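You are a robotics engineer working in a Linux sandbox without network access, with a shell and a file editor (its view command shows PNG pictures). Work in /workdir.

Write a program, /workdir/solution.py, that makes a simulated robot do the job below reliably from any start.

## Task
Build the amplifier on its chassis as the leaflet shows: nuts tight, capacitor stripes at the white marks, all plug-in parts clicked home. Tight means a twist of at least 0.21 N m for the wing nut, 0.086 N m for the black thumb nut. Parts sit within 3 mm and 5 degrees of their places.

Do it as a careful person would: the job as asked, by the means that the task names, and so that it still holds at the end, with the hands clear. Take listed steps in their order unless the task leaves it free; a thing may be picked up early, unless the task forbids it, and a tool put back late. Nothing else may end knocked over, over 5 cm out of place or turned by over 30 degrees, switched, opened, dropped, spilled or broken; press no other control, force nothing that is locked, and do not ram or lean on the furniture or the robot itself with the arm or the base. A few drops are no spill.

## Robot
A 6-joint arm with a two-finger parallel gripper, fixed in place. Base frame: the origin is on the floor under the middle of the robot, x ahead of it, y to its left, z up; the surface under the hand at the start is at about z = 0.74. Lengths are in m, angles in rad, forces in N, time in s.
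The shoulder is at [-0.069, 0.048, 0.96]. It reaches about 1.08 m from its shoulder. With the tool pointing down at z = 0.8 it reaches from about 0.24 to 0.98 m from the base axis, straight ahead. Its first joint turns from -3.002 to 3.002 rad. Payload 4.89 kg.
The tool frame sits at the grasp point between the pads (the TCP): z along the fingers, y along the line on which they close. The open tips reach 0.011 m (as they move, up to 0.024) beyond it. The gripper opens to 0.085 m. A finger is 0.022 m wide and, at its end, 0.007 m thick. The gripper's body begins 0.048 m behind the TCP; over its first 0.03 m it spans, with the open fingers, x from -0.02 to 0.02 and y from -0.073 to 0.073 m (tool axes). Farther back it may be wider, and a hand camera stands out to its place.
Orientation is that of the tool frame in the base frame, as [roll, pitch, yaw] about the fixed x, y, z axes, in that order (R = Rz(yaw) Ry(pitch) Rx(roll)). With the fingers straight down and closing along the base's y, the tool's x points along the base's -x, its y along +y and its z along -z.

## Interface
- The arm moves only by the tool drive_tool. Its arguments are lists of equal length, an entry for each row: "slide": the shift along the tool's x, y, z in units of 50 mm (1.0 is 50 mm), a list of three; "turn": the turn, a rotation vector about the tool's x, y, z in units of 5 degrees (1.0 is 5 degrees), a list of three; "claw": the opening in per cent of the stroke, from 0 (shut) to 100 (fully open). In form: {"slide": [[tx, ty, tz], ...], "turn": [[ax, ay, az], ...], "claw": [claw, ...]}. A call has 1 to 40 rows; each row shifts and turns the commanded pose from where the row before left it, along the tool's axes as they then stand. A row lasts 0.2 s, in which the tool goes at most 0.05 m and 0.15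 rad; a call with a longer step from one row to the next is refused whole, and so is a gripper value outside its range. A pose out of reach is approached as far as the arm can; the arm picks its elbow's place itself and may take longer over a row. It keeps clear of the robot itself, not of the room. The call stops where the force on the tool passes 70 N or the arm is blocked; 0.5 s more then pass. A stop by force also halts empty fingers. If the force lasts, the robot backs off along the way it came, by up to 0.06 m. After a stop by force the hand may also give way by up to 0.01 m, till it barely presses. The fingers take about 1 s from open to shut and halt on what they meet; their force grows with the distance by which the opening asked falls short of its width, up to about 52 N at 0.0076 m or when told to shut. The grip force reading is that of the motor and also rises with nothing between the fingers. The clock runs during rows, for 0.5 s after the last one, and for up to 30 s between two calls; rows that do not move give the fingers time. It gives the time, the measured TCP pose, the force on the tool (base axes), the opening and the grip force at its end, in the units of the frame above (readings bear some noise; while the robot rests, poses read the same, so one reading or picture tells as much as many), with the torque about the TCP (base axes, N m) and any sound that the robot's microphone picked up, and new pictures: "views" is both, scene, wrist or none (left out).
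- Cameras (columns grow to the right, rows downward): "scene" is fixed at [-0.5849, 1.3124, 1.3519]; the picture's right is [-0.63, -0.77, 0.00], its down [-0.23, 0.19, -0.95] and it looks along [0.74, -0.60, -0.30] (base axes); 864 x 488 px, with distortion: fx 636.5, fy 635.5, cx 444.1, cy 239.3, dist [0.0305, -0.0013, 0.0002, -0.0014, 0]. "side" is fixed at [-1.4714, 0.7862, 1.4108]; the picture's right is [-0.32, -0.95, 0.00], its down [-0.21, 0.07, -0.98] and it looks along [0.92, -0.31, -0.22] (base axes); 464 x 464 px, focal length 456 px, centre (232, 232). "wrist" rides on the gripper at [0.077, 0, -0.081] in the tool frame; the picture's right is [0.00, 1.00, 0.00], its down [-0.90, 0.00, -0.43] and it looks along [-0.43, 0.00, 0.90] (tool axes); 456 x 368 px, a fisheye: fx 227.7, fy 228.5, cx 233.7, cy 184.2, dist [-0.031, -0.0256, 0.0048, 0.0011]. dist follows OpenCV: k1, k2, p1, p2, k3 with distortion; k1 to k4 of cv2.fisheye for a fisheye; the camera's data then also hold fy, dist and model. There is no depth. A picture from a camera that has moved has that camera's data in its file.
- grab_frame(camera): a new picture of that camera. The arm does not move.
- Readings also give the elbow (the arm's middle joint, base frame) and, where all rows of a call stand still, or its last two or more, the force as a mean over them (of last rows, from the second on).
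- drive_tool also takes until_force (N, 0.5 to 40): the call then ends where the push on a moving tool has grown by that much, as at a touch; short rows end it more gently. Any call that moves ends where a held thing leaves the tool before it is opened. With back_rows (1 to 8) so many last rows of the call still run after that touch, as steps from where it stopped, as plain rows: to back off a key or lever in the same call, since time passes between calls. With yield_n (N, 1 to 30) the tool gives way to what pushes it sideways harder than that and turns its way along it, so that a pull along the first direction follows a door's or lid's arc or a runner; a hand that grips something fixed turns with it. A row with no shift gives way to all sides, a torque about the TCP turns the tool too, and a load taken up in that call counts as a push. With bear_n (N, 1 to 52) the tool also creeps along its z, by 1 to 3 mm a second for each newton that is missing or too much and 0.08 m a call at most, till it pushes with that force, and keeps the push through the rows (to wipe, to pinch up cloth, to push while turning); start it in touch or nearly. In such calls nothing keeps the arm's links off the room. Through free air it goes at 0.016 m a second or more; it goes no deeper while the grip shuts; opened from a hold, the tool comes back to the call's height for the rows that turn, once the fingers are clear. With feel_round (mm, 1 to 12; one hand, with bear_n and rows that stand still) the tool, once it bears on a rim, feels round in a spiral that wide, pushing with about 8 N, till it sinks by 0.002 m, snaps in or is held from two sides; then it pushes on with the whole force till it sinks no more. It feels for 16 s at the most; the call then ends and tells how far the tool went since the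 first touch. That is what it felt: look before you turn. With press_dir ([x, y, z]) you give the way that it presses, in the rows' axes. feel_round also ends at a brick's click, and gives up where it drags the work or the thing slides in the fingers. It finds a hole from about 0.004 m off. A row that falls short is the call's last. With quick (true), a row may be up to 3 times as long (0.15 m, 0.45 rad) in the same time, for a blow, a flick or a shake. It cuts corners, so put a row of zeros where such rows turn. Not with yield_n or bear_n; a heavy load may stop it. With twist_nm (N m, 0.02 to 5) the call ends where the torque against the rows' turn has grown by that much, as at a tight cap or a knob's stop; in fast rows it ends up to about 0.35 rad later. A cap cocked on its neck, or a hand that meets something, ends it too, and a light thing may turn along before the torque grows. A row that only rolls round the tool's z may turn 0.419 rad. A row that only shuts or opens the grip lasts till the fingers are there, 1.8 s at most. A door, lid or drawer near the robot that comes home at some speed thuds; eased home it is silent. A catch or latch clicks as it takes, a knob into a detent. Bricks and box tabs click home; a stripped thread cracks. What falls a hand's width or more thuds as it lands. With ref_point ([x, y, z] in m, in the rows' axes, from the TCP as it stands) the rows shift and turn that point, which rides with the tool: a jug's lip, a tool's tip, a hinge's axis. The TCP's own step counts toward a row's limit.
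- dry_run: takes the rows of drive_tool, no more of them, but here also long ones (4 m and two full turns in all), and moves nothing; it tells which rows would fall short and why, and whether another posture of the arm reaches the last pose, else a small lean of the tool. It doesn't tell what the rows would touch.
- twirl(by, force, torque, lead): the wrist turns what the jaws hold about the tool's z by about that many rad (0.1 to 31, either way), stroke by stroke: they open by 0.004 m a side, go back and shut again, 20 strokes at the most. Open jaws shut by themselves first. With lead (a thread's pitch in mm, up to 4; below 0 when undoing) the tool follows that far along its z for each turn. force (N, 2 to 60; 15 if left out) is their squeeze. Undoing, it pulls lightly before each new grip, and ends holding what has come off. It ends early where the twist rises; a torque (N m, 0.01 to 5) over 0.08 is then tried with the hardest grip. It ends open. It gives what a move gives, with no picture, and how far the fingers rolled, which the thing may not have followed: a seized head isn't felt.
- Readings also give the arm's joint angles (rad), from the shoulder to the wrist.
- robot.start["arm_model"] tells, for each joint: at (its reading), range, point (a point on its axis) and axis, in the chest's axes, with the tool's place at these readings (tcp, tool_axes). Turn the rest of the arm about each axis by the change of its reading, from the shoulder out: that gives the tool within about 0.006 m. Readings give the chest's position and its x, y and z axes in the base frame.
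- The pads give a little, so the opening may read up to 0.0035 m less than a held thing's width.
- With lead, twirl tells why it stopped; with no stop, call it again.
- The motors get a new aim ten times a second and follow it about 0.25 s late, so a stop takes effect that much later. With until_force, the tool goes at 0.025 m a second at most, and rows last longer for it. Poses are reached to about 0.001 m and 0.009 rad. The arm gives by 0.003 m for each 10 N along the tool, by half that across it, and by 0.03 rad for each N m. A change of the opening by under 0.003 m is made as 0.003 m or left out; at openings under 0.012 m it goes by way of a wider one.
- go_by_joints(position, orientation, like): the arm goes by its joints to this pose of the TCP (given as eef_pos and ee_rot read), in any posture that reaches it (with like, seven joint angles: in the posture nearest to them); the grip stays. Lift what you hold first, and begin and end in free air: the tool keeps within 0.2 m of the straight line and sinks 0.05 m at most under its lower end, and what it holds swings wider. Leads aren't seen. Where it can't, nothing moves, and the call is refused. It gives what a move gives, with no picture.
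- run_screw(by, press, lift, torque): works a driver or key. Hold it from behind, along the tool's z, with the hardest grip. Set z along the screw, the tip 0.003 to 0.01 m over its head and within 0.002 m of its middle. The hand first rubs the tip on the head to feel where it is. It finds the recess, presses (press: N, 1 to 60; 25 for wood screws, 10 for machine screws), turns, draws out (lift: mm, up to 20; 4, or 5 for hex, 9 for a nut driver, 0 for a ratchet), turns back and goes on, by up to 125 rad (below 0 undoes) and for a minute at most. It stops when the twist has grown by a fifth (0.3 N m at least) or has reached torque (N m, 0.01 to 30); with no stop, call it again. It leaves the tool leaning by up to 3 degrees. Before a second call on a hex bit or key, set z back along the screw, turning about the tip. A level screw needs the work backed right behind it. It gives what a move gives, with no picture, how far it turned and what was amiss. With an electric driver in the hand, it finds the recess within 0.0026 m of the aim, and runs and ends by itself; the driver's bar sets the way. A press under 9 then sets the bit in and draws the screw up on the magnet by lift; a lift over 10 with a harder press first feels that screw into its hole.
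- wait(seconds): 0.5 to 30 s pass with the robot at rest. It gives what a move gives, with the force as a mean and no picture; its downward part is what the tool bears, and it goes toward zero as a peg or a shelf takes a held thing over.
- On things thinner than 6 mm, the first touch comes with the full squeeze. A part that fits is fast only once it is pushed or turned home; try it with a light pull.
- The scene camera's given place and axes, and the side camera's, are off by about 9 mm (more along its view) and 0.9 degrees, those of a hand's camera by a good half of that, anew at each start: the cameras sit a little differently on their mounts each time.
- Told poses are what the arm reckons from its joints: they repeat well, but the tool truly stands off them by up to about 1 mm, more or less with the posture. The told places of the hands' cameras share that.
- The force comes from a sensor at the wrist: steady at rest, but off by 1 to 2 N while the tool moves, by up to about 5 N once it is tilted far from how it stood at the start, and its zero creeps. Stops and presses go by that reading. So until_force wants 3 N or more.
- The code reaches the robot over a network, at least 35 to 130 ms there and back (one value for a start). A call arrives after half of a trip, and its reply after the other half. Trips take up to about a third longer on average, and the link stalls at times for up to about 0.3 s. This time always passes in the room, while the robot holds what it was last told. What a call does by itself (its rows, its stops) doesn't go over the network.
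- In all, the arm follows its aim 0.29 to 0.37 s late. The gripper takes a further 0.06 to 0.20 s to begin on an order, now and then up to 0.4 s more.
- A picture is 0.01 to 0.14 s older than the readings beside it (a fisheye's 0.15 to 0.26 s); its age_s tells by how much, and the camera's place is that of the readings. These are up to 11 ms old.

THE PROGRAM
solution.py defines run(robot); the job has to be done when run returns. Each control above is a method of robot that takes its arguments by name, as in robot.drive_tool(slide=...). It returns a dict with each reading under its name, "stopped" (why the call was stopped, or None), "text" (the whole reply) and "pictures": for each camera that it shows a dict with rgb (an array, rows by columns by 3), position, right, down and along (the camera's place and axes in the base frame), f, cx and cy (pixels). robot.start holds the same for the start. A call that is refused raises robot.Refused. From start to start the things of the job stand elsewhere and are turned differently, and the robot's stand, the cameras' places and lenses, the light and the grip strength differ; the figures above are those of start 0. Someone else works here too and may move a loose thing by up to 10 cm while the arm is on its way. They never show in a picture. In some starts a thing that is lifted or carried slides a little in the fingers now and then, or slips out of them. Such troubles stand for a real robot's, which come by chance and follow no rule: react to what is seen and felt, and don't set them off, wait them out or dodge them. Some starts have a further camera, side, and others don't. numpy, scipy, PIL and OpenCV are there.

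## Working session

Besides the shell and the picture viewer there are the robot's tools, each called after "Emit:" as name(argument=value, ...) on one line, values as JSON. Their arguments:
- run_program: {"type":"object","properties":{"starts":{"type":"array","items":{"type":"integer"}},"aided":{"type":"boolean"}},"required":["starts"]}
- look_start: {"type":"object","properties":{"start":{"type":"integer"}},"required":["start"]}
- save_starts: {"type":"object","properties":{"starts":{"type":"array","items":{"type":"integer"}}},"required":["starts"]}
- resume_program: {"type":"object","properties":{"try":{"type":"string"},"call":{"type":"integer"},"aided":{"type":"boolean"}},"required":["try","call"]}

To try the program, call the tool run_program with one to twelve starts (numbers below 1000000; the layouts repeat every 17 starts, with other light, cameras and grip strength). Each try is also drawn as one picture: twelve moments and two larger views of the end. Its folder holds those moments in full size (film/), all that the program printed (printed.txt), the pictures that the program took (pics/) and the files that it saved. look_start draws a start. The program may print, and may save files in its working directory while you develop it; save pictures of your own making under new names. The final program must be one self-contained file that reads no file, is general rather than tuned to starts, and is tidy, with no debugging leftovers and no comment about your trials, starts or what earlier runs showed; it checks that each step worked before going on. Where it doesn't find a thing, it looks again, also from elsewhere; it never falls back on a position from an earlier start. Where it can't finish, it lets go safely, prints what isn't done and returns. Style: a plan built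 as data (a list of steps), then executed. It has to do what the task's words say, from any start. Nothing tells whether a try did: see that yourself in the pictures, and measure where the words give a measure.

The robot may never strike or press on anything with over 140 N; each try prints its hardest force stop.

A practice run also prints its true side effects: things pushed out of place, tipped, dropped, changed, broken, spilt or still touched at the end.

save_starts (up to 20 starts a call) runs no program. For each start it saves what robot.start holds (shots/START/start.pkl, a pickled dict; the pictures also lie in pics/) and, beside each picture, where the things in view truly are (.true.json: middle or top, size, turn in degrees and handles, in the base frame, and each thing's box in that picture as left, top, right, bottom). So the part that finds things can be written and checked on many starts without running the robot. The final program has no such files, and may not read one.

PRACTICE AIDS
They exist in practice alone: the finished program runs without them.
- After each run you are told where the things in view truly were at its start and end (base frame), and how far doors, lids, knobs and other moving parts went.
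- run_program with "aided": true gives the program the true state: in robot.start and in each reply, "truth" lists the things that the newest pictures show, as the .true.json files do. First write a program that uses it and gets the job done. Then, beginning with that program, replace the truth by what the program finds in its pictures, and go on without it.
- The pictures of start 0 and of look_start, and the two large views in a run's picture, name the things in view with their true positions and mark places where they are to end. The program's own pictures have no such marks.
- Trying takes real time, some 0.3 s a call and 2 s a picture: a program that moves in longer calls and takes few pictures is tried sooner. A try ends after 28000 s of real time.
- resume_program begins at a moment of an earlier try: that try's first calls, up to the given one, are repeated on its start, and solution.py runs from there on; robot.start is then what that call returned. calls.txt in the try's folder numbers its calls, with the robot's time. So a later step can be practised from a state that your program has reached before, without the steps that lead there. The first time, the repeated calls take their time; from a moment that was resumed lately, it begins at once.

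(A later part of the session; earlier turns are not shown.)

```bash
cd /workdir && ls -la . src dev && wc -l src/*.py dev/*.py && cat src/p00_head.py src/p05_hand.py src/p10_solid.py
```

```text
.:
total 40
drwxr-xr-x  8 agent agent 4096 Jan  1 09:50 .
drwxr-xr-x 22 root  root  4096 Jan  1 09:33 ..
drwxr-xr-x  3 agent agent 4096 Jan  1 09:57 dev
drwxr-xr-x  2 agent agent 4096 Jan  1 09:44 pics
drwxr-xr-x 10 agent agent 4096 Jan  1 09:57 runs
drwxr-xr-x 19 agent agent 4096 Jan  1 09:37 shots
-rw-r--r--  1 agent agent  878 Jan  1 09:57 solution.py
drwxr-xr-x  2 agent agent 4096 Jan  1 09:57 src
drwxr-xr-x  3 agent agent 4096 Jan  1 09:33 start0

dev:
total 76
drwxr-xr-x 3 agent agent 4096 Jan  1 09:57 .
drwxr-xr-x 8 agent agent 4096 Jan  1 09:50 ..
drwxr-xr-x 2 agent agent 4096 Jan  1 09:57 __pycache__
-rw-r--r-- 1 agent agent 1157 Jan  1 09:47 ba.py
-rw-r--r-- 1 agent agent 1767 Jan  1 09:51 board0.pkl
-rw-r--r-- 1 agent agent  855 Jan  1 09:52 ch0.pkl
-rw-r--r-- 1 agent agent 1602 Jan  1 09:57 exp.py
-rw-r--r-- 1 agent agent 1749 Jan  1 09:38 geo.py
-rw-r--r-- 1 agent agent  662 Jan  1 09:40 leaf.py
-rw-r--r-- 1 agent agent 4493 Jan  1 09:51 lib.py
-rw-r--r-- 1 agent agent 1950 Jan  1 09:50 m_board.py
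-rw-r--r-- 1 agent agent 1444 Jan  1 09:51 m_ch.py
-rw-r--r-- 1 agent agent 3877 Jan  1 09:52 m_parts.py
-rw-r--r-- 1 agent agent 1691 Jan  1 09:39 mot.py
-rw-r--r-- 1 agent agent 1204 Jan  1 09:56 t.py
-rw-r--r-- 1 agent agent  890 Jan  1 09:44 v1.py
-rw-r--r-- 1 agent agent  240 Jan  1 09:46 v2.py
-rw-r--r-- 1 agent agent  786 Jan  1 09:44 view.py

src:
total 56
drwxr-xr-x 2 agent agent  4096 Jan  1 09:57 .
drwxr-xr-x 8 agent agent  4096 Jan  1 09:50 ..
-rw-r--r-- 1 agent agent  1711 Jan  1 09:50 p00_head.py
-rw-r--r-- 1 agent agent   817 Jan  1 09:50 p05_hand.py
-rw-r--r-- 1 agent agent  8110 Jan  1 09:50 p10_solid.py
-rw-r--r-- 1 agent agent 13478 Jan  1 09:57 p20_fit.py
-rw-r--r-- 1 agent agent   755 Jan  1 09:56 p30_models.py
-rw-r--r-- 1 agent agent  6510 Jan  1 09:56 p40_arm.py
-rw-r--r-- 1 agent agent  1916 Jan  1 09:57 p50_find.py
   74 src/p00_head.py
   22 src/p05_hand.py
  172 src/p10_solid.py
  272 src/p20_fit.py
   16 src/p30_models.py
  131 src/p40_arm.py
   36 src/p50_find.py
   22 dev/ba.py
   26 dev/exp.py
   33 dev/geo.py
   13 dev/leaf.py
   65 dev/lib.py
   29 dev/m_board.py
   23 dev/m_ch.py
   49 dev/m_parts.py
   34 dev/mot.py
   15 dev/t.py
   14 dev/v1.py
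    4 dev/v2.py
   15 dev/view.py
 1065 total
"""Builds the stereo amplifier on its chassis, in the order of its leaflet.

Every part has a small solid model. The models are fitted to the hand camera's pictures to find
the parts, and they serve to plan grips and ways that are free. The job is the list PLAN.
"""
import itertools
import math
from dataclasses import dataclass, field

import cv2
import numpy as np
from scipy.spatial.transform import Rotation

MM = 0.001
DEG = math.pi / 180
X, Y, Z = np.eye(3)


# ---------------------------------------------------------------- poses (4 x 4 matrices)

def shift(x=0.0, y=0.0, z=0.0):
    pose = np.eye(4)
    pose[:3, 3] = x, y, z
    return pose


def turn(vector):
    pose = np.eye(4)
    pose[:3, :3] = Rotation.from_rotvec(vector).as_matrix()
    return pose


def nudge(six):
    """The pose for a shift (three numbers) and a rotation vector (three more)."""
    return shift(*six[:3]) @ turn(six[3:])


def as_six(pose):
    return np.r_[pose[:3, 3], Rotation.from_matrix(pose[:3, :3]).as_rotvec()]


def inverse(pose):
    back = np.eye(4)
    back[:3, :3] = pose[:3, :3].T
    back[:3, 3] = -pose[:3, 3] @ pose[:3, :3]
    return back


def carry(pose, points):
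    return np.asarray(points) @ pose[:3, :3].T + pose[:3, 3]


def place_of(pose):
    return pose[:3, 3]


def turned_about(pose, point, vector):
    return shift(*point) @ turn(vector) @ shift(*-np.asarray(point)) @ pose


def heading(vector):
    return math.atan2(vector[1], vector[0])


def length(vector):
    return float(np.linalg.norm(vector))


def unit(vectors):
    return vectors / np.maximum(np.linalg.norm(vectors, axis=-1, keepdims=True), 1e-12)


def wrapped(angle):
    return (angle + math.pi) % math.tau - math.pi
# ---------------------------------------------------------------- the gripper's shape

STROKE = 0.085
FINGER_LINK = 0.05715
CAMERA_IN_TOOL = shift(0.0774, 0.0, -0.0814) @ turn(-25.5 * DEG * Y) @ turn(90 * DEG * Z)


def link_angle(gap):
    return math.asin(gap / 2 / FINGER_LINK - 0.096)


def tip_depth(gap):
    """How far the finger tips reach beyond the TCP at this opening."""
    return 0.011 + FINGER_LINK * (math.cos(link_angle(gap)) - math.cos(link_angle(STROKE)))


def finger_solids(gap):
    tip, half = tip_depth(gap) / MM, gap / 2 / MM
    return [Solid('hand', size, span, (0, side * (half + size[1] / 2)))
            for side in (-1, 1)
            for size, span in (((22, 7.5), (tip - 38, tip)), ((16, 13), (tip - 38, tip - 14)),
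                               ((28, 32), (tip - 80, tip - 40)))]
# ---------------------------------------------------------------- solid models

# Colour under neutral light, and how far highlights may stray from it.
PAINTS = {
    'bench': ((182, 156, 118), 10), 'hand': ((35, 33, 30), 15), 'wood': ((160, 125, 85), 10),
    'chassis': ((100, 113, 122), 12), 'brass': ((135, 110, 45), 25), 'steel': ((140, 138, 134), 45),
    'black': ((38, 37, 36), 16), 'white': ((205, 200, 188), 20), 'grey': ((112, 112, 110), 18),
    'green': ((38, 105, 58), 10), 'blue': ((38, 72, 140), 12), 'navy': ((30, 32, 58), 14),
    'red': ((135, 35, 35), 12), 'yellow': ((200, 160, 42), 14), 'orange': ((180, 85, 28), 18),
}
PAINT_NAMES = list(PAINTS)
COLOURS = np.array([colour for colour, _ in PAINTS.values()], float)
GLOSS = np.array([gloss for _, gloss in PAINTS.values()], float)
BENCH, HAND = PAINT_NAMES.index('bench'), PAINT_NAMES.index('hand')


class Circle:
    def __init__(self, radius):
        self.radius = radius
        self.corners = radius * np.array([[math.cos(a), math.sin(a)]
                                          for a in np.arange(12) * math.tau / 12])

    def crossing(self, start, ways):
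        """Where rays enter and leave, with the normal and the number of the side at the entry."""
        a, b = np.maximum((ways ** 2).sum(1), 1e-12), ways @ start
        square = b * b - a * (start @ start - self.radius ** 2)
        root = np.sqrt(np.maximum(square, 0))
        enter = np.where(square > 0, (-b - root) / a, 1e3)
        leave = np.where(square > 0, (-b + root) / a, -1e3)
        normal = (start + ways * enter[:, None]) / self.radius
        return enter, leave, normal, np.zeros(len(ways), int)

    def rim(self, spacing):
        count = max(8, int(math.tau * self.radius / spacing))
        angles = (np.arange(count) + 0.5) * math.tau / count
        out = np.c_[np.cos(angles), np.sin(angles)]
        return self.radius * out, out @ [[0, 1], [-1, 0]]

    def uprights(self, eye):
        spread = math.acos(min(1.0, self.radius / max(length(eye), 1e-9)))
        angles = heading(eye) + np.array([-spread, spread])
        return self.radius * np.c_[np.cos(angles), np.sin(angles)]

    def distance(self, points):
        return np.hypot(points[:, 0], points[:, 1]) - self.radius


class Polygon:
    """Convex, with its corners counter-clockwise."""

    def __init__(self, corners):
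        self.corners = np.array(corners, float)
        self.sides = np.roll(self.corners, -1, 0) - self.corners
        self.normals = unit(self.sides) @ [[0, -1], [1, 0]]
        self.offsets = (self.normals * self.corners).sum(1)

    def crossing(self, start, ways):
        slope = ways @ self.normals.T
        t = (self.offsets - self.normals @ start) / np.where(np.abs(slope) < 1e-9, 1e-9, slope)
        entries = np.where(slope <= -1e-9, t, -1e3)
        side = entries.argmax(1)
        return entries.max(1), np.where(slope > -1e-9, t, 1e3).min(1), self.normals[side], side

    def rim(self, spacing):
        points, ways = [], []
        for corner, side in zip(self.corners, self.sides):
            count = max(1, int(length(side) / spacing))
            points.append(corner + np.outer((np.arange(count) + 0.5) / count, side))
            ways.append(np.tile(unit(side), (count, 1)))
        return np.vstack(points), np.vstack(ways)

    def uprights(self, eye):
        return self.corners

    def distance(self, points):
        return (points @ self.normals.T - self.offsets).max(1)


def outline(size):
    """From millimetres: a diameter, a rectangle's two sides, or a list of corners."""
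    if np.ndim(size) == 0:
        return Circle(size * MM / 2)
    if np.ndim(size) == 1:
        return Polygon(np.array([[-1, -1], [1, -1], [1, 1], [-1, 1]]) * size * MM / 2)
    return Polygon(np.array(size) * MM)


class Solid:
    """An outline drawn out along one axis from span[0] to span[1] (mm), perhaps with a bore."""

    def __init__(self, paint, size, span, at=(0, 0), bore=None, axis=2, sharp=True):
        self.paint = PAINT_NAMES.index(paint)
        self.outline = outline(size)
        self.bore = None if bore is None else outline(bore)
        self.low, self.high = span[0] * MM, span[1] * MM
        self.axes = np.roll(np.eye(3), 2 - axis, 0)
        self.origin = np.array([at[0], at[1], 0]) * MM
        self.sharp = sharp
        self.corners = self.outward(self.drawn_out(self.outline.corners, (self.low, self.high)))
        self.middle = (self.corners.min(0) + self.corners.max(0)) / 2
        self.radius = np.linalg.norm(self.corners - self.middle, axis=1).max() * 1.04

    @staticmethod
    def drawn_out(points, heights):
        return np.vstack([np.c_[points, np.full(len(points), h)] for h in heights])

    def inward(self, points):
        return points @ self.axes.T - self.origin

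    def outward(self, points):
        return (points + self.origin) @ self.axes

    def cast(self, eye, ways):
        """For each ray: the depth of its hit (inf for none), the normal and the face's number."""
        start, ways = self.inward(eye), ways @ self.axes.T
        rise = np.where(np.abs(ways[:, 2]) < 1e-9, 1e-9, ways[:, 2])
        ends = np.array([(self.low - start[2]) / rise, (self.high - start[2]) / rise])
        enter, leave, normal, side = self.outline.crossing(start[:2], ways[:, :2])
        on_end = ends.min(0) > enter
        depth, leave = np.maximum(enter, ends.min(0)), np.minimum(leave, ends.max(0))
        normal = np.where(on_end[:, None], np.outer(-np.sign(rise), Z), np.c_[normal, 0 * rise])
        face = np.where(on_end, 0, 2 + side)
        if self.bore is not None:
            first, last, _, _ = self.bore.crossing(start[:2], ways[:, :2])
            inside = (first <= depth) & (depth < last)
            depth, face = np.where(inside, last, depth), np.where(inside, 1, face)
            normal[inside] = 0
        return np.where((depth < leave) & (depth > 0), depth, np.inf), normal @ self.axes, face

    def edges(self, eye, spacing):
        """Points on the edges that may show from the eye, and the edges' directions."""
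        points, ways = [], []
        for shape in filter(None, (self.outline, self.bore)):
            rim, along = shape.rim(spacing)
            points.append(self.drawn_out(rim, (self.low, self.high)))
            ways.append(self.drawn_out(along, (0, 0)))
        count = int((self.high - self.low) / spacing)
        if count:
            heights = self.low + (np.arange(count) + 0.5) / count * (self.high - self.low)
            points.append(self.drawn_out(self.outline.uprights(self.inward(eye)[:2]), heights))
            ways.append(np.tile(Z, (len(points[-1]), 1)))
        return self.outward(np.vstack(points)), np.vstack(ways) @ self.axes

    def distance(self, points):
        local = self.inward(points)
        across = self.outline.distance(local[:, :2])
        if self.bore is not None:
            across = np.maximum(across, -self.bore.distance(local[:, :2]))
        along = np.maximum(self.low - local[:, 2], local[:, 2] - self.high)
        return (np.hypot(np.maximum(across, 0), np.maximum(along, 0))
                + np.minimum(np.maximum(across, along), 0))


def trace(scene, eye, ways):
    """Casts rays into a list of (solids, pose): depth, paint, face number and normal of each."""
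    depth = np.full(len(ways), np.inf)
    paint, face = np.full(len(ways), BENCH), np.zeros(len(ways), int)
    normal = np.tile(Z, (len(ways), 1))
    number = 0
    for solids, pose in scene:
        start, local = carry(inverse(pose), eye), ways @ pose[:3, :3]
        for solid in solids:
            number += 16
            towards = solid.middle - start
            near = np.flatnonzero((local @ towards) ** 2 > towards @ towards - solid.radius ** 2)
            if len(near):
                t, out, side = solid.cast(start, local[near])
                first = t < depth[near] - 1e-6
                hit = near[first]
                depth[hit], paint[hit], face[hit] = t[first], solid.paint, number + side[first]
                normal[hit] = out[first] @ pose[:3, :3].T
    return depth, paint, face, normal
```

```bash
cd /workdir && cat src/p20_fit.py src/p30_models.py src/p40_arm.py src/p50_find.py
```

```text
# ---------------------------------------------------------------- pictures

class Lens:
    """What all pictures of the hand camera share: how far it sits off its told place."""

    def __init__(self):
        self.error = np.eye(4)
        self.blur = 0.8


class View:
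    """A picture of the hand camera."""

    def __init__(self, picture, lens, gap):
        self.lens, self.gap = lens, gap
        self.raw = np.asarray(picture['rgb'])
        self.focal = np.array([picture['f'], picture.get('fy', picture['f'])])
        self.centre = np.array([picture['cx'], picture['cy']])
        self.bend = np.r_[np.asarray(picture['dist'])[3::-1], 1.0]
        axes = np.array([picture[name] for name in ('right', 'down', 'along')], float).T
        self.told = shift(*picture['position'])
        self.told[:3, :3] = Rotation.from_matrix(axes).as_matrix()
        self.tool = self.told @ inverse(CAMERA_IN_TOOL)
        self.tint = self.bench_colour() / COLOURS[BENCH]
        self.images = {}

    def bench_colour(self):
        """How the lit wood of the bench comes out in this picture."""
        colours = cv2.blur(self.raw, (3, 3))[:260:3, ::3].reshape(-1, 3) + 1.0
        red, green, blue = colours.T
        wood = colours[(red > 60) & (np.abs(green / red - 0.85) < 0.13)
                       & (np.abs(blue / green - 0.76) < 0.16)]
        if len(wood) < 100:
            return COLOURS[BENCH]
        return np.median(wood[wood[:, 0] > 0.9 * np.median(wood[:, 0])], axis=0)

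    @property
    def pose(self):
        return self.told @ self.lens.error

    @property
    def eye(self):
        return place_of(self.pose)

    def image(self, scale=1):
        """The picture in neutral light, smoothed for reading it at every scale-th pixel."""
        if scale not in self.images:
            sigma = math.hypot(0.45, 0.8 * math.sqrt(scale ** 2 - 1))
            self.images[scale] = cv2.GaussianBlur(np.float32(self.raw / self.tint), (0, 0), sigma)
        return self.images[scale]

    def project(self, local):
        radius = np.hypot(local[..., 0], local[..., 1])
        angle = np.arctan2(radius, local[..., 2])
        bent = angle * np.polyval(self.bend, np.minimum(angle, 1.4) ** 2) / np.maximum(radius, 1e-9)
        return self.centre + self.focal * local[..., :2] * bent[..., None]

    def pixels(self, points):
        return self.project(carry(inverse(self.pose), points))

    def rays(self, pixels):
        flat = (pixels - self.centre) / self.focal
        bent = angle = np.maximum(np.linalg.norm(flat, axis=-1, keepdims=True), 1e-9)
        for _ in range(6):
            angle = bent / np.polyval(self.bend, np.minimum(angle, 1.4) ** 2)
        return np.concatenate([flat / bent * np.sin(angle), np.cos(angle)], -1) @ self.pose[:3, :3].T

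    def on_level(self, pixels, height):
        ways = self.rays(np.asarray(pixels, float))
        return self.eye + ways * (height - self.eye[2]) / np.minimum(ways[..., 2:], -1e-3)

    def shows(self, pixels, margin=5):
        """Which pixels lie in the lens's circle and clear of the gripper's body."""
        rows, columns = self.raw.shape[:2]
        u, v = pixels[..., 0], pixels[..., 1]
        aside = np.abs(u - self.centre[0])
        return ((np.minimum(u, v) > margin) & (u < columns - margin) & (v < rows - 45 - margin)
                & (np.linalg.norm(pixels - self.centre, axis=-1) < 0.96 * self.focal[0] - margin)
                & ((v < 268 - margin) | (aside < 1050 * self.gap - 5)))

    def sample(self, pixels, scale=1):
        grid = pixels.astype(np.float32)
        return cv2.remap(self.image(scale), grid[..., 0], grid[..., 1], cv2.INTER_CUBIC,
                         borderMode=cv2.BORDER_REPLICATE)


# ---------------------------------------------------------------- fitting models to pictures

TAPS = np.arange(-3.0, 3.1)
FINE_TAPS = np.arange(-4.75, 4.8, 0.5)
GRAIN = 3.0


def shaded(paint, normal):
    return COLOURS[paint] * (0.68 + 0.32 * np.maximum(normal[..., 2:], 0))


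class Edges:
    """How well a view bears out a model's edges, for each shift across each of them.

    The colours across an edge are taken as a Gaussian process around the model's colours, which
    lets every face vary in shade and gloss. The evidence is its odds against an arbitrary picture.
    """

    def __init__(self, view, solids, pose, around=(), scale=1, reach=3, spacing=3.5, spread=1):
        self.view = view
        eye = view.eye
        step = spacing * scale * length(place_of(pose) - eye) / view.focal[0]
        found = [s.edges(carry(inverse(pose), eye), step) for s in solids if s.sharp]
        points, ways = np.vstack([f[0] for f in found]), np.vstack([f[1] for f in found])
        self.step, self.all_points = step, points
        world = carry(pose, points)
        pixels = view.pixels(world)
        along = view.pixels(carry(pose, points + ways * MM)) - pixels
        across = unit(along) @ [[0, 1], [-1, 0]]
        scene = [(solids, pose), (finger_solids(view.gap), view.tool), *around]
        far = np.linalg.norm(world - eye, axis=1)
        keep = np.flatnonzero(view.shows(pixels) & (np.linalg.norm(along, axis=1) * far > 0.07))
        keep = keep[trace(scene, eye, unit(world[keep] - eye))[0] > far[keep] - 0.3 * MM]
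        taps = pixels[keep, None] + across[keep, None] * FINE_TAPS[:, None] * scale
        _, paint, face, normal = trace(scene, eye, view.rays(taps.reshape(-1, 2)))
        paint, face = paint.reshape(-1, len(FINE_TAPS)), face.reshape(-1, len(FINE_TAPS))
        colour = shaded(paint, normal.reshape(*paint.shape, 3))
        half = len(FINE_TAPS) // 2
        good = (face[:, half - 1] != face[:, half]) & ~(paint[:, 3:-3] == HAND).any(1)
        self.kept = keep = keep[good]
        self.points, self.pixels, self.across = points[keep], pixels[keep], across[keep]
        self.shifts = np.arange(-reach, reach + 0.1, 0.5) * scale
        self.scale = scale
        self.evidence = np.zeros((0, len(self.shifts)))
        if len(keep):
            self.evidence = self.weigh(colour[good], paint[good], face[good], reach, spread)

    def weigh(self, colour, paint, face, reach, spread):
        blur = np.exp(-0.5 * ((TAPS[:, None] - FINE_TAPS) / (self.view.lens.blur * spread)) ** 2)
        blur /= blur.sum(1, keepdims=True)
        apart = np.abs(FINE_TAPS[:, None] - FINE_TAPS)
        alike = (face[:, :, None] == face[:, None, :]) * np.exp(-0.5 * (apart / 12) ** 2)
        size = 3 * len(TAPS)
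        cover = np.eye(size) * GRAIN ** 2 + np.kron(blur @ alike @ blur.T, np.eye(3) * 7 ** 2)
        for change in (0.3 * colour, np.repeat(GLOSS[paint][..., None], 3, -1)):
            effect = np.einsum('tf,nfc->ntcf', blur, change).reshape(len(colour), size, -1)
            cover += effect @ alike @ effect.transpose(0, 2, 1)
        anything = np.eye(size) * GRAIN ** 2 + np.kron(blur @ np.exp(-apart / 25) @ blur.T,
                                                       55 ** 2 + np.eye(3) * 22 ** 2)
        offsets = np.arange(TAPS[0] - reach, TAPS[-1] + reach + 0.1, 0.5) * self.scale
        line = self.view.sample(self.pixels[:, None] + self.across[:, None] * offsets[:, None],
                                self.scale)
        windows = np.arange(len(self.shifts))[:, None] + 2 * np.arange(len(TAPS))
        seen = line[:, windows].reshape(len(colour), len(self.shifts), size)

        def likelihood(error, covariance):
            misfit = ((error @ np.linalg.inv(covariance)) * error).sum(-1)
            return (-0.5 * (8 + size) * np.log1p(misfit / 8)
                    - 0.5 * np.linalg.slogdet(covariance)[1][..., None])

        expected = (blur @ colour).reshape(len(colour), 1, size)
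        return (likelihood(seen - expected, cover)
                - likelihood(seen - np.tile(0.7 * COLOURS[BENCH], len(TAPS)), anything))

    def support(self, shifts):
        """The bounded evidence of every edge point at these shifts (points along the last axis)."""
        index = np.rint((shifts - self.shifts[0]) / (0.5 * self.scale)).astype(int)
        index = np.clip(index, 0, len(self.shifts) - 1)
        return np.tanh(self.evidence / 8)[np.arange(len(self.evidence)), index]

    def score(self):
        return float(self.support(np.zeros(len(self.evidence))).sum() / (len(self.evidence) + 3))

    def best_slide(self):
        """The shift of the whole model in the picture that fits best, and its score."""
        steps = self.shifts[::2]
        slides = np.array([s for s in itertools.product(steps, steps) if length(s) <= steps[-1]])
        scores = self.support(slides @ self.across.T).sum(1) / (len(self.evidence) + 3)
        return slides[scores.argmax()], float(scores.max())

    def matches(self, predicted, slack):
        """The likeliest shift of each edge point near the predicted one, and its weight."""
        rows = np.arange(len(self.evidence))
        pull = 0.5 * ((self.shifts - predicted[:, None]) / (slack * self.scale)) ** 2
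        best = np.clip((self.evidence - pull).argmax(1), 1, len(self.shifts) - 2)
        before, peak, after = (self.evidence[rows, best + k] for k in (-1, 0, 1))
        bend = np.maximum(2 * peak - before - after, 1e-6)
        within = np.clip((after - before) / (2 * bend), -1, 1)
        weight = bend / (bend + 1.5) / (1 + np.exp(-np.clip(peak / 2, -20, 20)))
        return self.shifts[best] + within * 0.5 * self.scale, weight * (np.abs(within) < 1)

    def predicted(self, camera_from_model):
        moved = self.view.project(carry(camera_from_model, self.points)) - self.pixels
        return (moved * self.across).sum(1)


def settle(edge_sets, poses_for, leeway, values=None):
    """The values for which poses_for(values), one pose of the model in each view's camera frame,
    fits the edges best. leeway is how far each value is expected to lie from zero."""
    leeway = np.asarray(leeway, float)
    values = np.zeros(len(leeway)) if values is None else values

    def predict(trial):
        return [e.predicted(pose) for e, pose in zip(edge_sets, poses_for(trial))]

    scale = np.concatenate([np.full(len(e.points), e.scale) for e in edge_sets])
    base = np.concatenate(predict(values))
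    slopes = np.array([(np.concatenate(predict(values + 1e-5 * axis)) - base) / 1e-5
                       for axis in np.eye(len(values))]).T / scale[:, None]
    for slack in (2.0, 1.2, 0.8, 0.5, 0.4, 0.4):
        predicted = predict(values)
        found = [e.matches(p, slack) for e, p in zip(edge_sets, predicted)]
        error = (np.concatenate([f[0] for f in found]) - np.concatenate(predicted)) / scale
        weight = np.concatenate([f[1] for f in found]) / (1 + (error / slack) ** 2) / 0.6 ** 2
        normal = slopes.T @ (slopes * weight[:, None]) + np.diag(leeway ** -2)
        values = values + np.linalg.solve(normal, slopes.T @ (weight * error) - values / leeway ** 2)
    return values


def moved(pose, values, pivot):
    """The pose, shifted and turned about a point by six values in the base's axes."""
    return shift(*values[:3]) @ turned_about(pose, pivot, values[3:])


def middle_of(solids):
    corners = np.vstack([solid.corners for solid in solids])
    return (corners.min(0) + corners.max(0)) / 2


ON_LEVEL = (0.01, 0.01, 1e-6, 1e-6, 1e-6, 0.3)
COARSE_TO_FINE = ((2, 3), (1, 3), (1, 2))


def fit_pose(views, solids, pose, leeway=ON_LEVEL, around=(), stages=COARSE_TO_FINE):
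    """The pose near the given one that fits the views best, and its score from -1 to 1."""
    pivot, values = carry(pose, middle_of(solids)), np.zeros(6)

    def poses_for(trial):
        return [inverse(view.pose) @ moved(pose, trial, pivot) for view in views]

    for scale, reach in stages:
        edges = [Edges(view, solids, moved(pose, values, pivot), around, scale, reach)
                 for view in views]
        values = settle(edges, poses_for, leeway, values)
    support = np.concatenate([e.support(e.predicted(p)) for e, p in zip(edges, poses_for(values))])
    return moved(pose, values, pivot), float(support.sum() / (len(support) + 3))


def slid_into_place(view, solids, pose, around=(), scale=2, reach=5):
    """The pose after the level shift that fits the view best, and its score."""
    slide, score = Edges(view, solids, pose, around, scale, reach, spacing=2.5).best_slide()
    middle = carry(pose, middle_of(solids))
    return shift(*view.on_level(view.pixels(middle) + slide, middle[2]) - middle) @ pose, score


def fit_lens(lens, sightings):
    """Finds where the camera truly sits from (views, solids, pose) of things that stand still.

    Returns the things' poses.
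    """
    poses = [pose for _, _, pose in sightings]
    leeway = [0.005] * 3 + [0.02] * 3 + [0.01, 0.01, 0.005, 0.003, 0.003, 0.1] * len(poses)
    pairs = [(k, view) for k, (views, _, _) in enumerate(sightings) for view in views]
    for scale, reach in ((2, 4), (1.5, 3), (1, 3), (1, 2)):
        def things(trial):
            return [moved(pose, trial[6 * k + 6:6 * k + 12], place_of(pose))
                    for k, pose in enumerate(poses)]

        def poses_for(trial):
            placed, error = things(trial), lens.error @ nudge(trial[:6])
            return [inverse(view.told @ error) @ placed[k] for k, view in pairs]

        values = settle([Edges(view, sightings[k][1], poses[k], (), scale, reach, spacing=5)
                         for k, view in pairs], poses_for, leeway)
        poses, lens.error = things(values), lens.error @ nudge(values[:6])
    return poses
# ---------------------------------------------------------------- the kit (millimetres)

STUDS = [(x, y) for x in (-96, 96) for y in (-61, 61)]
BOARD_X, BOLT_X = 47, -118

CHASSIS = [
    Solid('chassis', (323, 163), (4, 8), sharp=False),
    Solid('chassis', (324, 3), (4, 39.5), (0, 80.5)),
    Solid('chassis', (324, 3), (4, 17.5), (0, -80.5)),
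    *[Solid('chassis', (3, 158), (4, 17.5), (x, 0)) for x in (-160.5, 160.5)],
    *[Solid('brass', 9.4, (8, 20), (BOARD_X + x, y)) for x, y in STUDS],
    *[Solid('steel', 3.5, (20, 28), (BOARD_X + x, y)) for x, y in STUDS],
    Solid('steel', 4.2, (8, 53), (BOLT_X, 0)),
    *[Solid(paint, 9.8, (82, 94), (27.6, 50 + 24 * k), axis=1)
      for k, paint in enumerate(('red', 'black', 'red', 'black'))],
]
# ---------------------------------------------------------------- the arm

STRAIGHT_DOWN = np.diag([-1.0, 1.0, -1.0, 1.0])
AIM_STEP = np.array([0.6 * MM] * 3 + [0.006] * 3)


def pointing_down(point, yaw, lean=0.0):
    """The tool at a point, its camera behind it as seen along yaw, its tips leaning forward."""
    return shift(*point) @ turn(yaw * Z) @ STRAIGHT_DOWN @ turn(-lean * Y)


class Kinematics:
    """The six joints, elbow up, with the lengths of the robot's own arm model."""

    def __init__(self, start):
        model = start['arm_model']
        points, axes = np.array(model['point']), np.array(model['axis'])
        side = axes[1]
        flat = points - np.outer(points @ side, side)
        self.base = points[0] + start['chest position']
        self.upper, self.fore = length(flat[3] - flat[1]), length(flat[4] - flat[3])
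        self.elbow_aside, self.aside = (points[[3, 5]] - points[0]) @ side
        self.wrist = (points[6] - points[5]) @ -axes[5]
        self.hand = (np.array(model['tcp']) - points[5]) @ axes[6]
        self.limits = np.array([r for r in model['range'] if r[0] < r[1]])

    def joints(self, pose, spare=0.03):
        """The joint angles for a pose of the tool, or None where it is out of reach."""
        along = pose[:3, 2]
        centre = place_of(pose) - self.hand * along - self.base
        if length(centre[:2]) < self.aside + 0.1:
            return None
        first = heading(centre) - math.asin(self.aside / length(centre[:2]))
        out = np.array([math.cos(first), math.sin(first), 0])
        side = np.cross(Z, out)
        axis = unit(np.cross(along, side))
        root = centre - self.wrist * axis
        far, high = root @ out, root[2]
        cosine = (far ** 2 + high ** 2 - self.upper ** 2 - self.fore ** 2) / (2 * self.upper * self.fore)
        if abs(cosine) > 0.985:
            return None
        third = math.acos(cosine)
        second = math.atan2(far, high) - math.atan2(self.fore * math.sin(third),
                                                    self.upper + self.fore * cosine)
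        angles = np.array([first, second, third, second + third + math.atan2(axis[2], axis @ out),
                           math.acos(np.clip(along @ side, -1, 1)),
                           math.atan2(along @ np.cross(pose[:3, 0], axis), -axis @ pose[:3, 0])])
        inside = (angles > self.limits[:, 0] + spare) & (angles < self.limits[:, 1] - spare)
        return angles if inside.all() else None

    def chain(self, angles):
        """The elbow, the forearm's end, both wrist joints, and the tool's pose."""
        first, second, third, fourth, fifth, sixth = angles
        out = np.array([math.cos(first), math.sin(first), 0])
        side = np.cross(Z, out)
        elbow = (self.base + self.elbow_aside * side
                 + self.upper * (math.sin(second) * out + math.cos(second) * Z))
        end = elbow + self.fore * (math.sin(second + third) * out + math.cos(second + third) * Z)
        root = end + (self.aside - self.elbow_aside) * side
        pitch = fourth - second - third
        axis = math.cos(pitch) * out + math.sin(pitch) * Z
        centre = root + self.wrist * axis
        along = math.cos(fifth) * side + math.sin(fifth) * np.cross(side, axis)
        across = -math.cos(sixth) * axis - math.sin(sixth) * np.cross(along, axis)
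        pose = shift(*(centre + self.hand * along))
        pose[:3, :3] = np.array([across, np.cross(along, across), along]).T
        return np.array([elbow, end, root, centre]), pose

    def between(self, start, goal):
        """Poses of the tool on the way by the joints from one pose to another."""
        first, last = self.joints(start, -0.2), self.joints(goal, -0.2)
        if first is None or last is None:
            return [goal]
        count = 1 + int(np.abs((last - first) / [0.05, 0.06, 0.1, 0.13, 0.13, 0.13]).max())
        return [self.chain(first + (last - first) * k / count)[1] for k in range(1, count)] + [goal]


class Arm:
    """Drives the tool through poses in the base frame and keeps the newest readings."""

    def __init__(self, robot):
        self.robot = robot
        self.kinematics = Kinematics(robot.start)
        self.lens = Lens()
        self.heard = ''
        self.note(robot.start)
        self.aim = self.pose
        self.claw = min(100.0, 100 * self.gap / STROKE)

    def note(self, reply):
        self.reply = reply
        self.pose = shift(*reply['eef_pos'])
        self.pose[:3, :3] = Rotation.from_euler('xyz', reply['ee_rot']).as_matrix()
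        self.gap = reply['finger_gap']
        self.force = np.array(reply.get('mean force', reply['ft_force']))
        self.stopped = reply['stopped']

    def follow(self, poses, pace=0.045, rest=0, loaded=False, **options):
        """Goes through the poses by at most pace per row, then rests for some rows.

        Returns whether it got through. The rows count from the commanded pose, which the tool
        follows only to a step; unless it is loaded, the readings correct what is known of it.
        """
        rows, last = [], self.aim
        for pose in poses:
            move = as_six(inverse(last) @ pose)
            count = 1 + int(max(length(move[:3]) / pace, length(move[3:]) / (3.1 * pace)))
            stations = [last @ nudge(move * k / count) for k in range(count + 1)]
            rows += [as_six(inverse(a) @ b) for a, b in zip(stations, stations[1:])]
            last = pose
        rows = np.array(rows + [np.zeros(6)] * rest)
        for first in range(0, len(rows), 40):
            some = rows[first:first + 40]
            self.note(self.robot.drive_tool(slide=(some[:, :3] / 0.05).tolist(),
                                            turn=(some[:, 3:] / (5 * DEG)).tolist(),
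                                            claw=[self.claw] * len(some), views='none', **options))
            if self.stopped:
                self.aim = self.pose
                return False
        self.aim = self.pose if 'bear_n' in options or 'yield_n' in options else last
        if rest and not loaded:
            self.aim = self.pose @ nudge(np.clip(as_six(inverse(self.pose) @ self.aim),
                                                 -AIM_STEP, AIM_STEP))
        return True

    def grip(self, gap):
        self.claw = float(np.clip(100 * gap / STROKE, 0, 100))
        self.follow([], rest=1, loaded=True)

    def look(self):
        return View(self.robot.grab_frame(camera='wrist')['pictures']['wrist'], self.lens, self.gap)
# ---------------------------------------------------------------- finding the chassis

BENCH_HEIGHT = 0.74
HIGH = 1.07


def from_above(view, frame, half, pitch):
    """The view redrawn on the plane of a frame: colours, what it shows, and the cells' places."""
    xs, ys = (np.arange(-h, h, pitch) for h in half)
    cells = carry(frame, np.stack([*np.meshgrid(xs, ys), np.zeros((len(ys), len(xs)))], -1))
    pixels = view.pixels(cells)
    ways = unit(cells - view.eye).reshape(-1, 3)
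    hidden = trace([(finger_solids(view.gap), view.tool)], view.eye, ways)[1] == HAND
    hidden = cv2.dilate(np.uint8(hidden.reshape(cells.shape[:2])), np.ones((7, 7))) > 0
    return view.sample(pixels), view.shows(pixels) & ~hidden, cells


def chassis_guesses(view):
    """Poses of the chassis that the blue-grey patches of a view suggest, the largest first."""
    below = shift(*view.eye[:2], BENCH_HEIGHT + 0.012)
    colours, shown, cells = from_above(view, below, (0.6, 0.6), 4 * MM)
    red, green, blue = colours.transpose(2, 0, 1) + 1
    mask = shown & (np.abs(green / red - 1.15) < 0.12) & (np.abs(blue / green - 1.1) < 0.1)
    mask = cv2.morphologyEx(np.uint8(mask), cv2.MORPH_OPEN, np.ones((5, 5)))
    count, labels, stats, _ = cv2.connectedComponentsWithStats(mask)
    for k in sorted(range(1, count), key=lambda k: -stats[k, cv2.CC_STAT_AREA])[:2]:
        if stats[k, cv2.CC_STAT_AREA] * (4 * MM) ** 2 > 0.012:
            centre, sides, angle = cv2.minAreaRect(np.float32(cells[labels == k][:, :2] / MM))
            yield (shift(centre[0] * MM, centre[1] * MM, BENCH_HEIGHT)
                   @ turn((angle + 90 * (sides[0] < sides[1])) * DEG * Z))


def fit_chassis(view, guess):
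    stages = ((4, 5), (3, 4), (2, 3))
    return max((fit_pose([view], CHASSIS, guess @ turn(yaw * Z), (0.03, 0.03) + ON_LEVEL[2:], (),
                         stages) for yaw in (0, math.pi)), key=lambda fit: fit[1])
```

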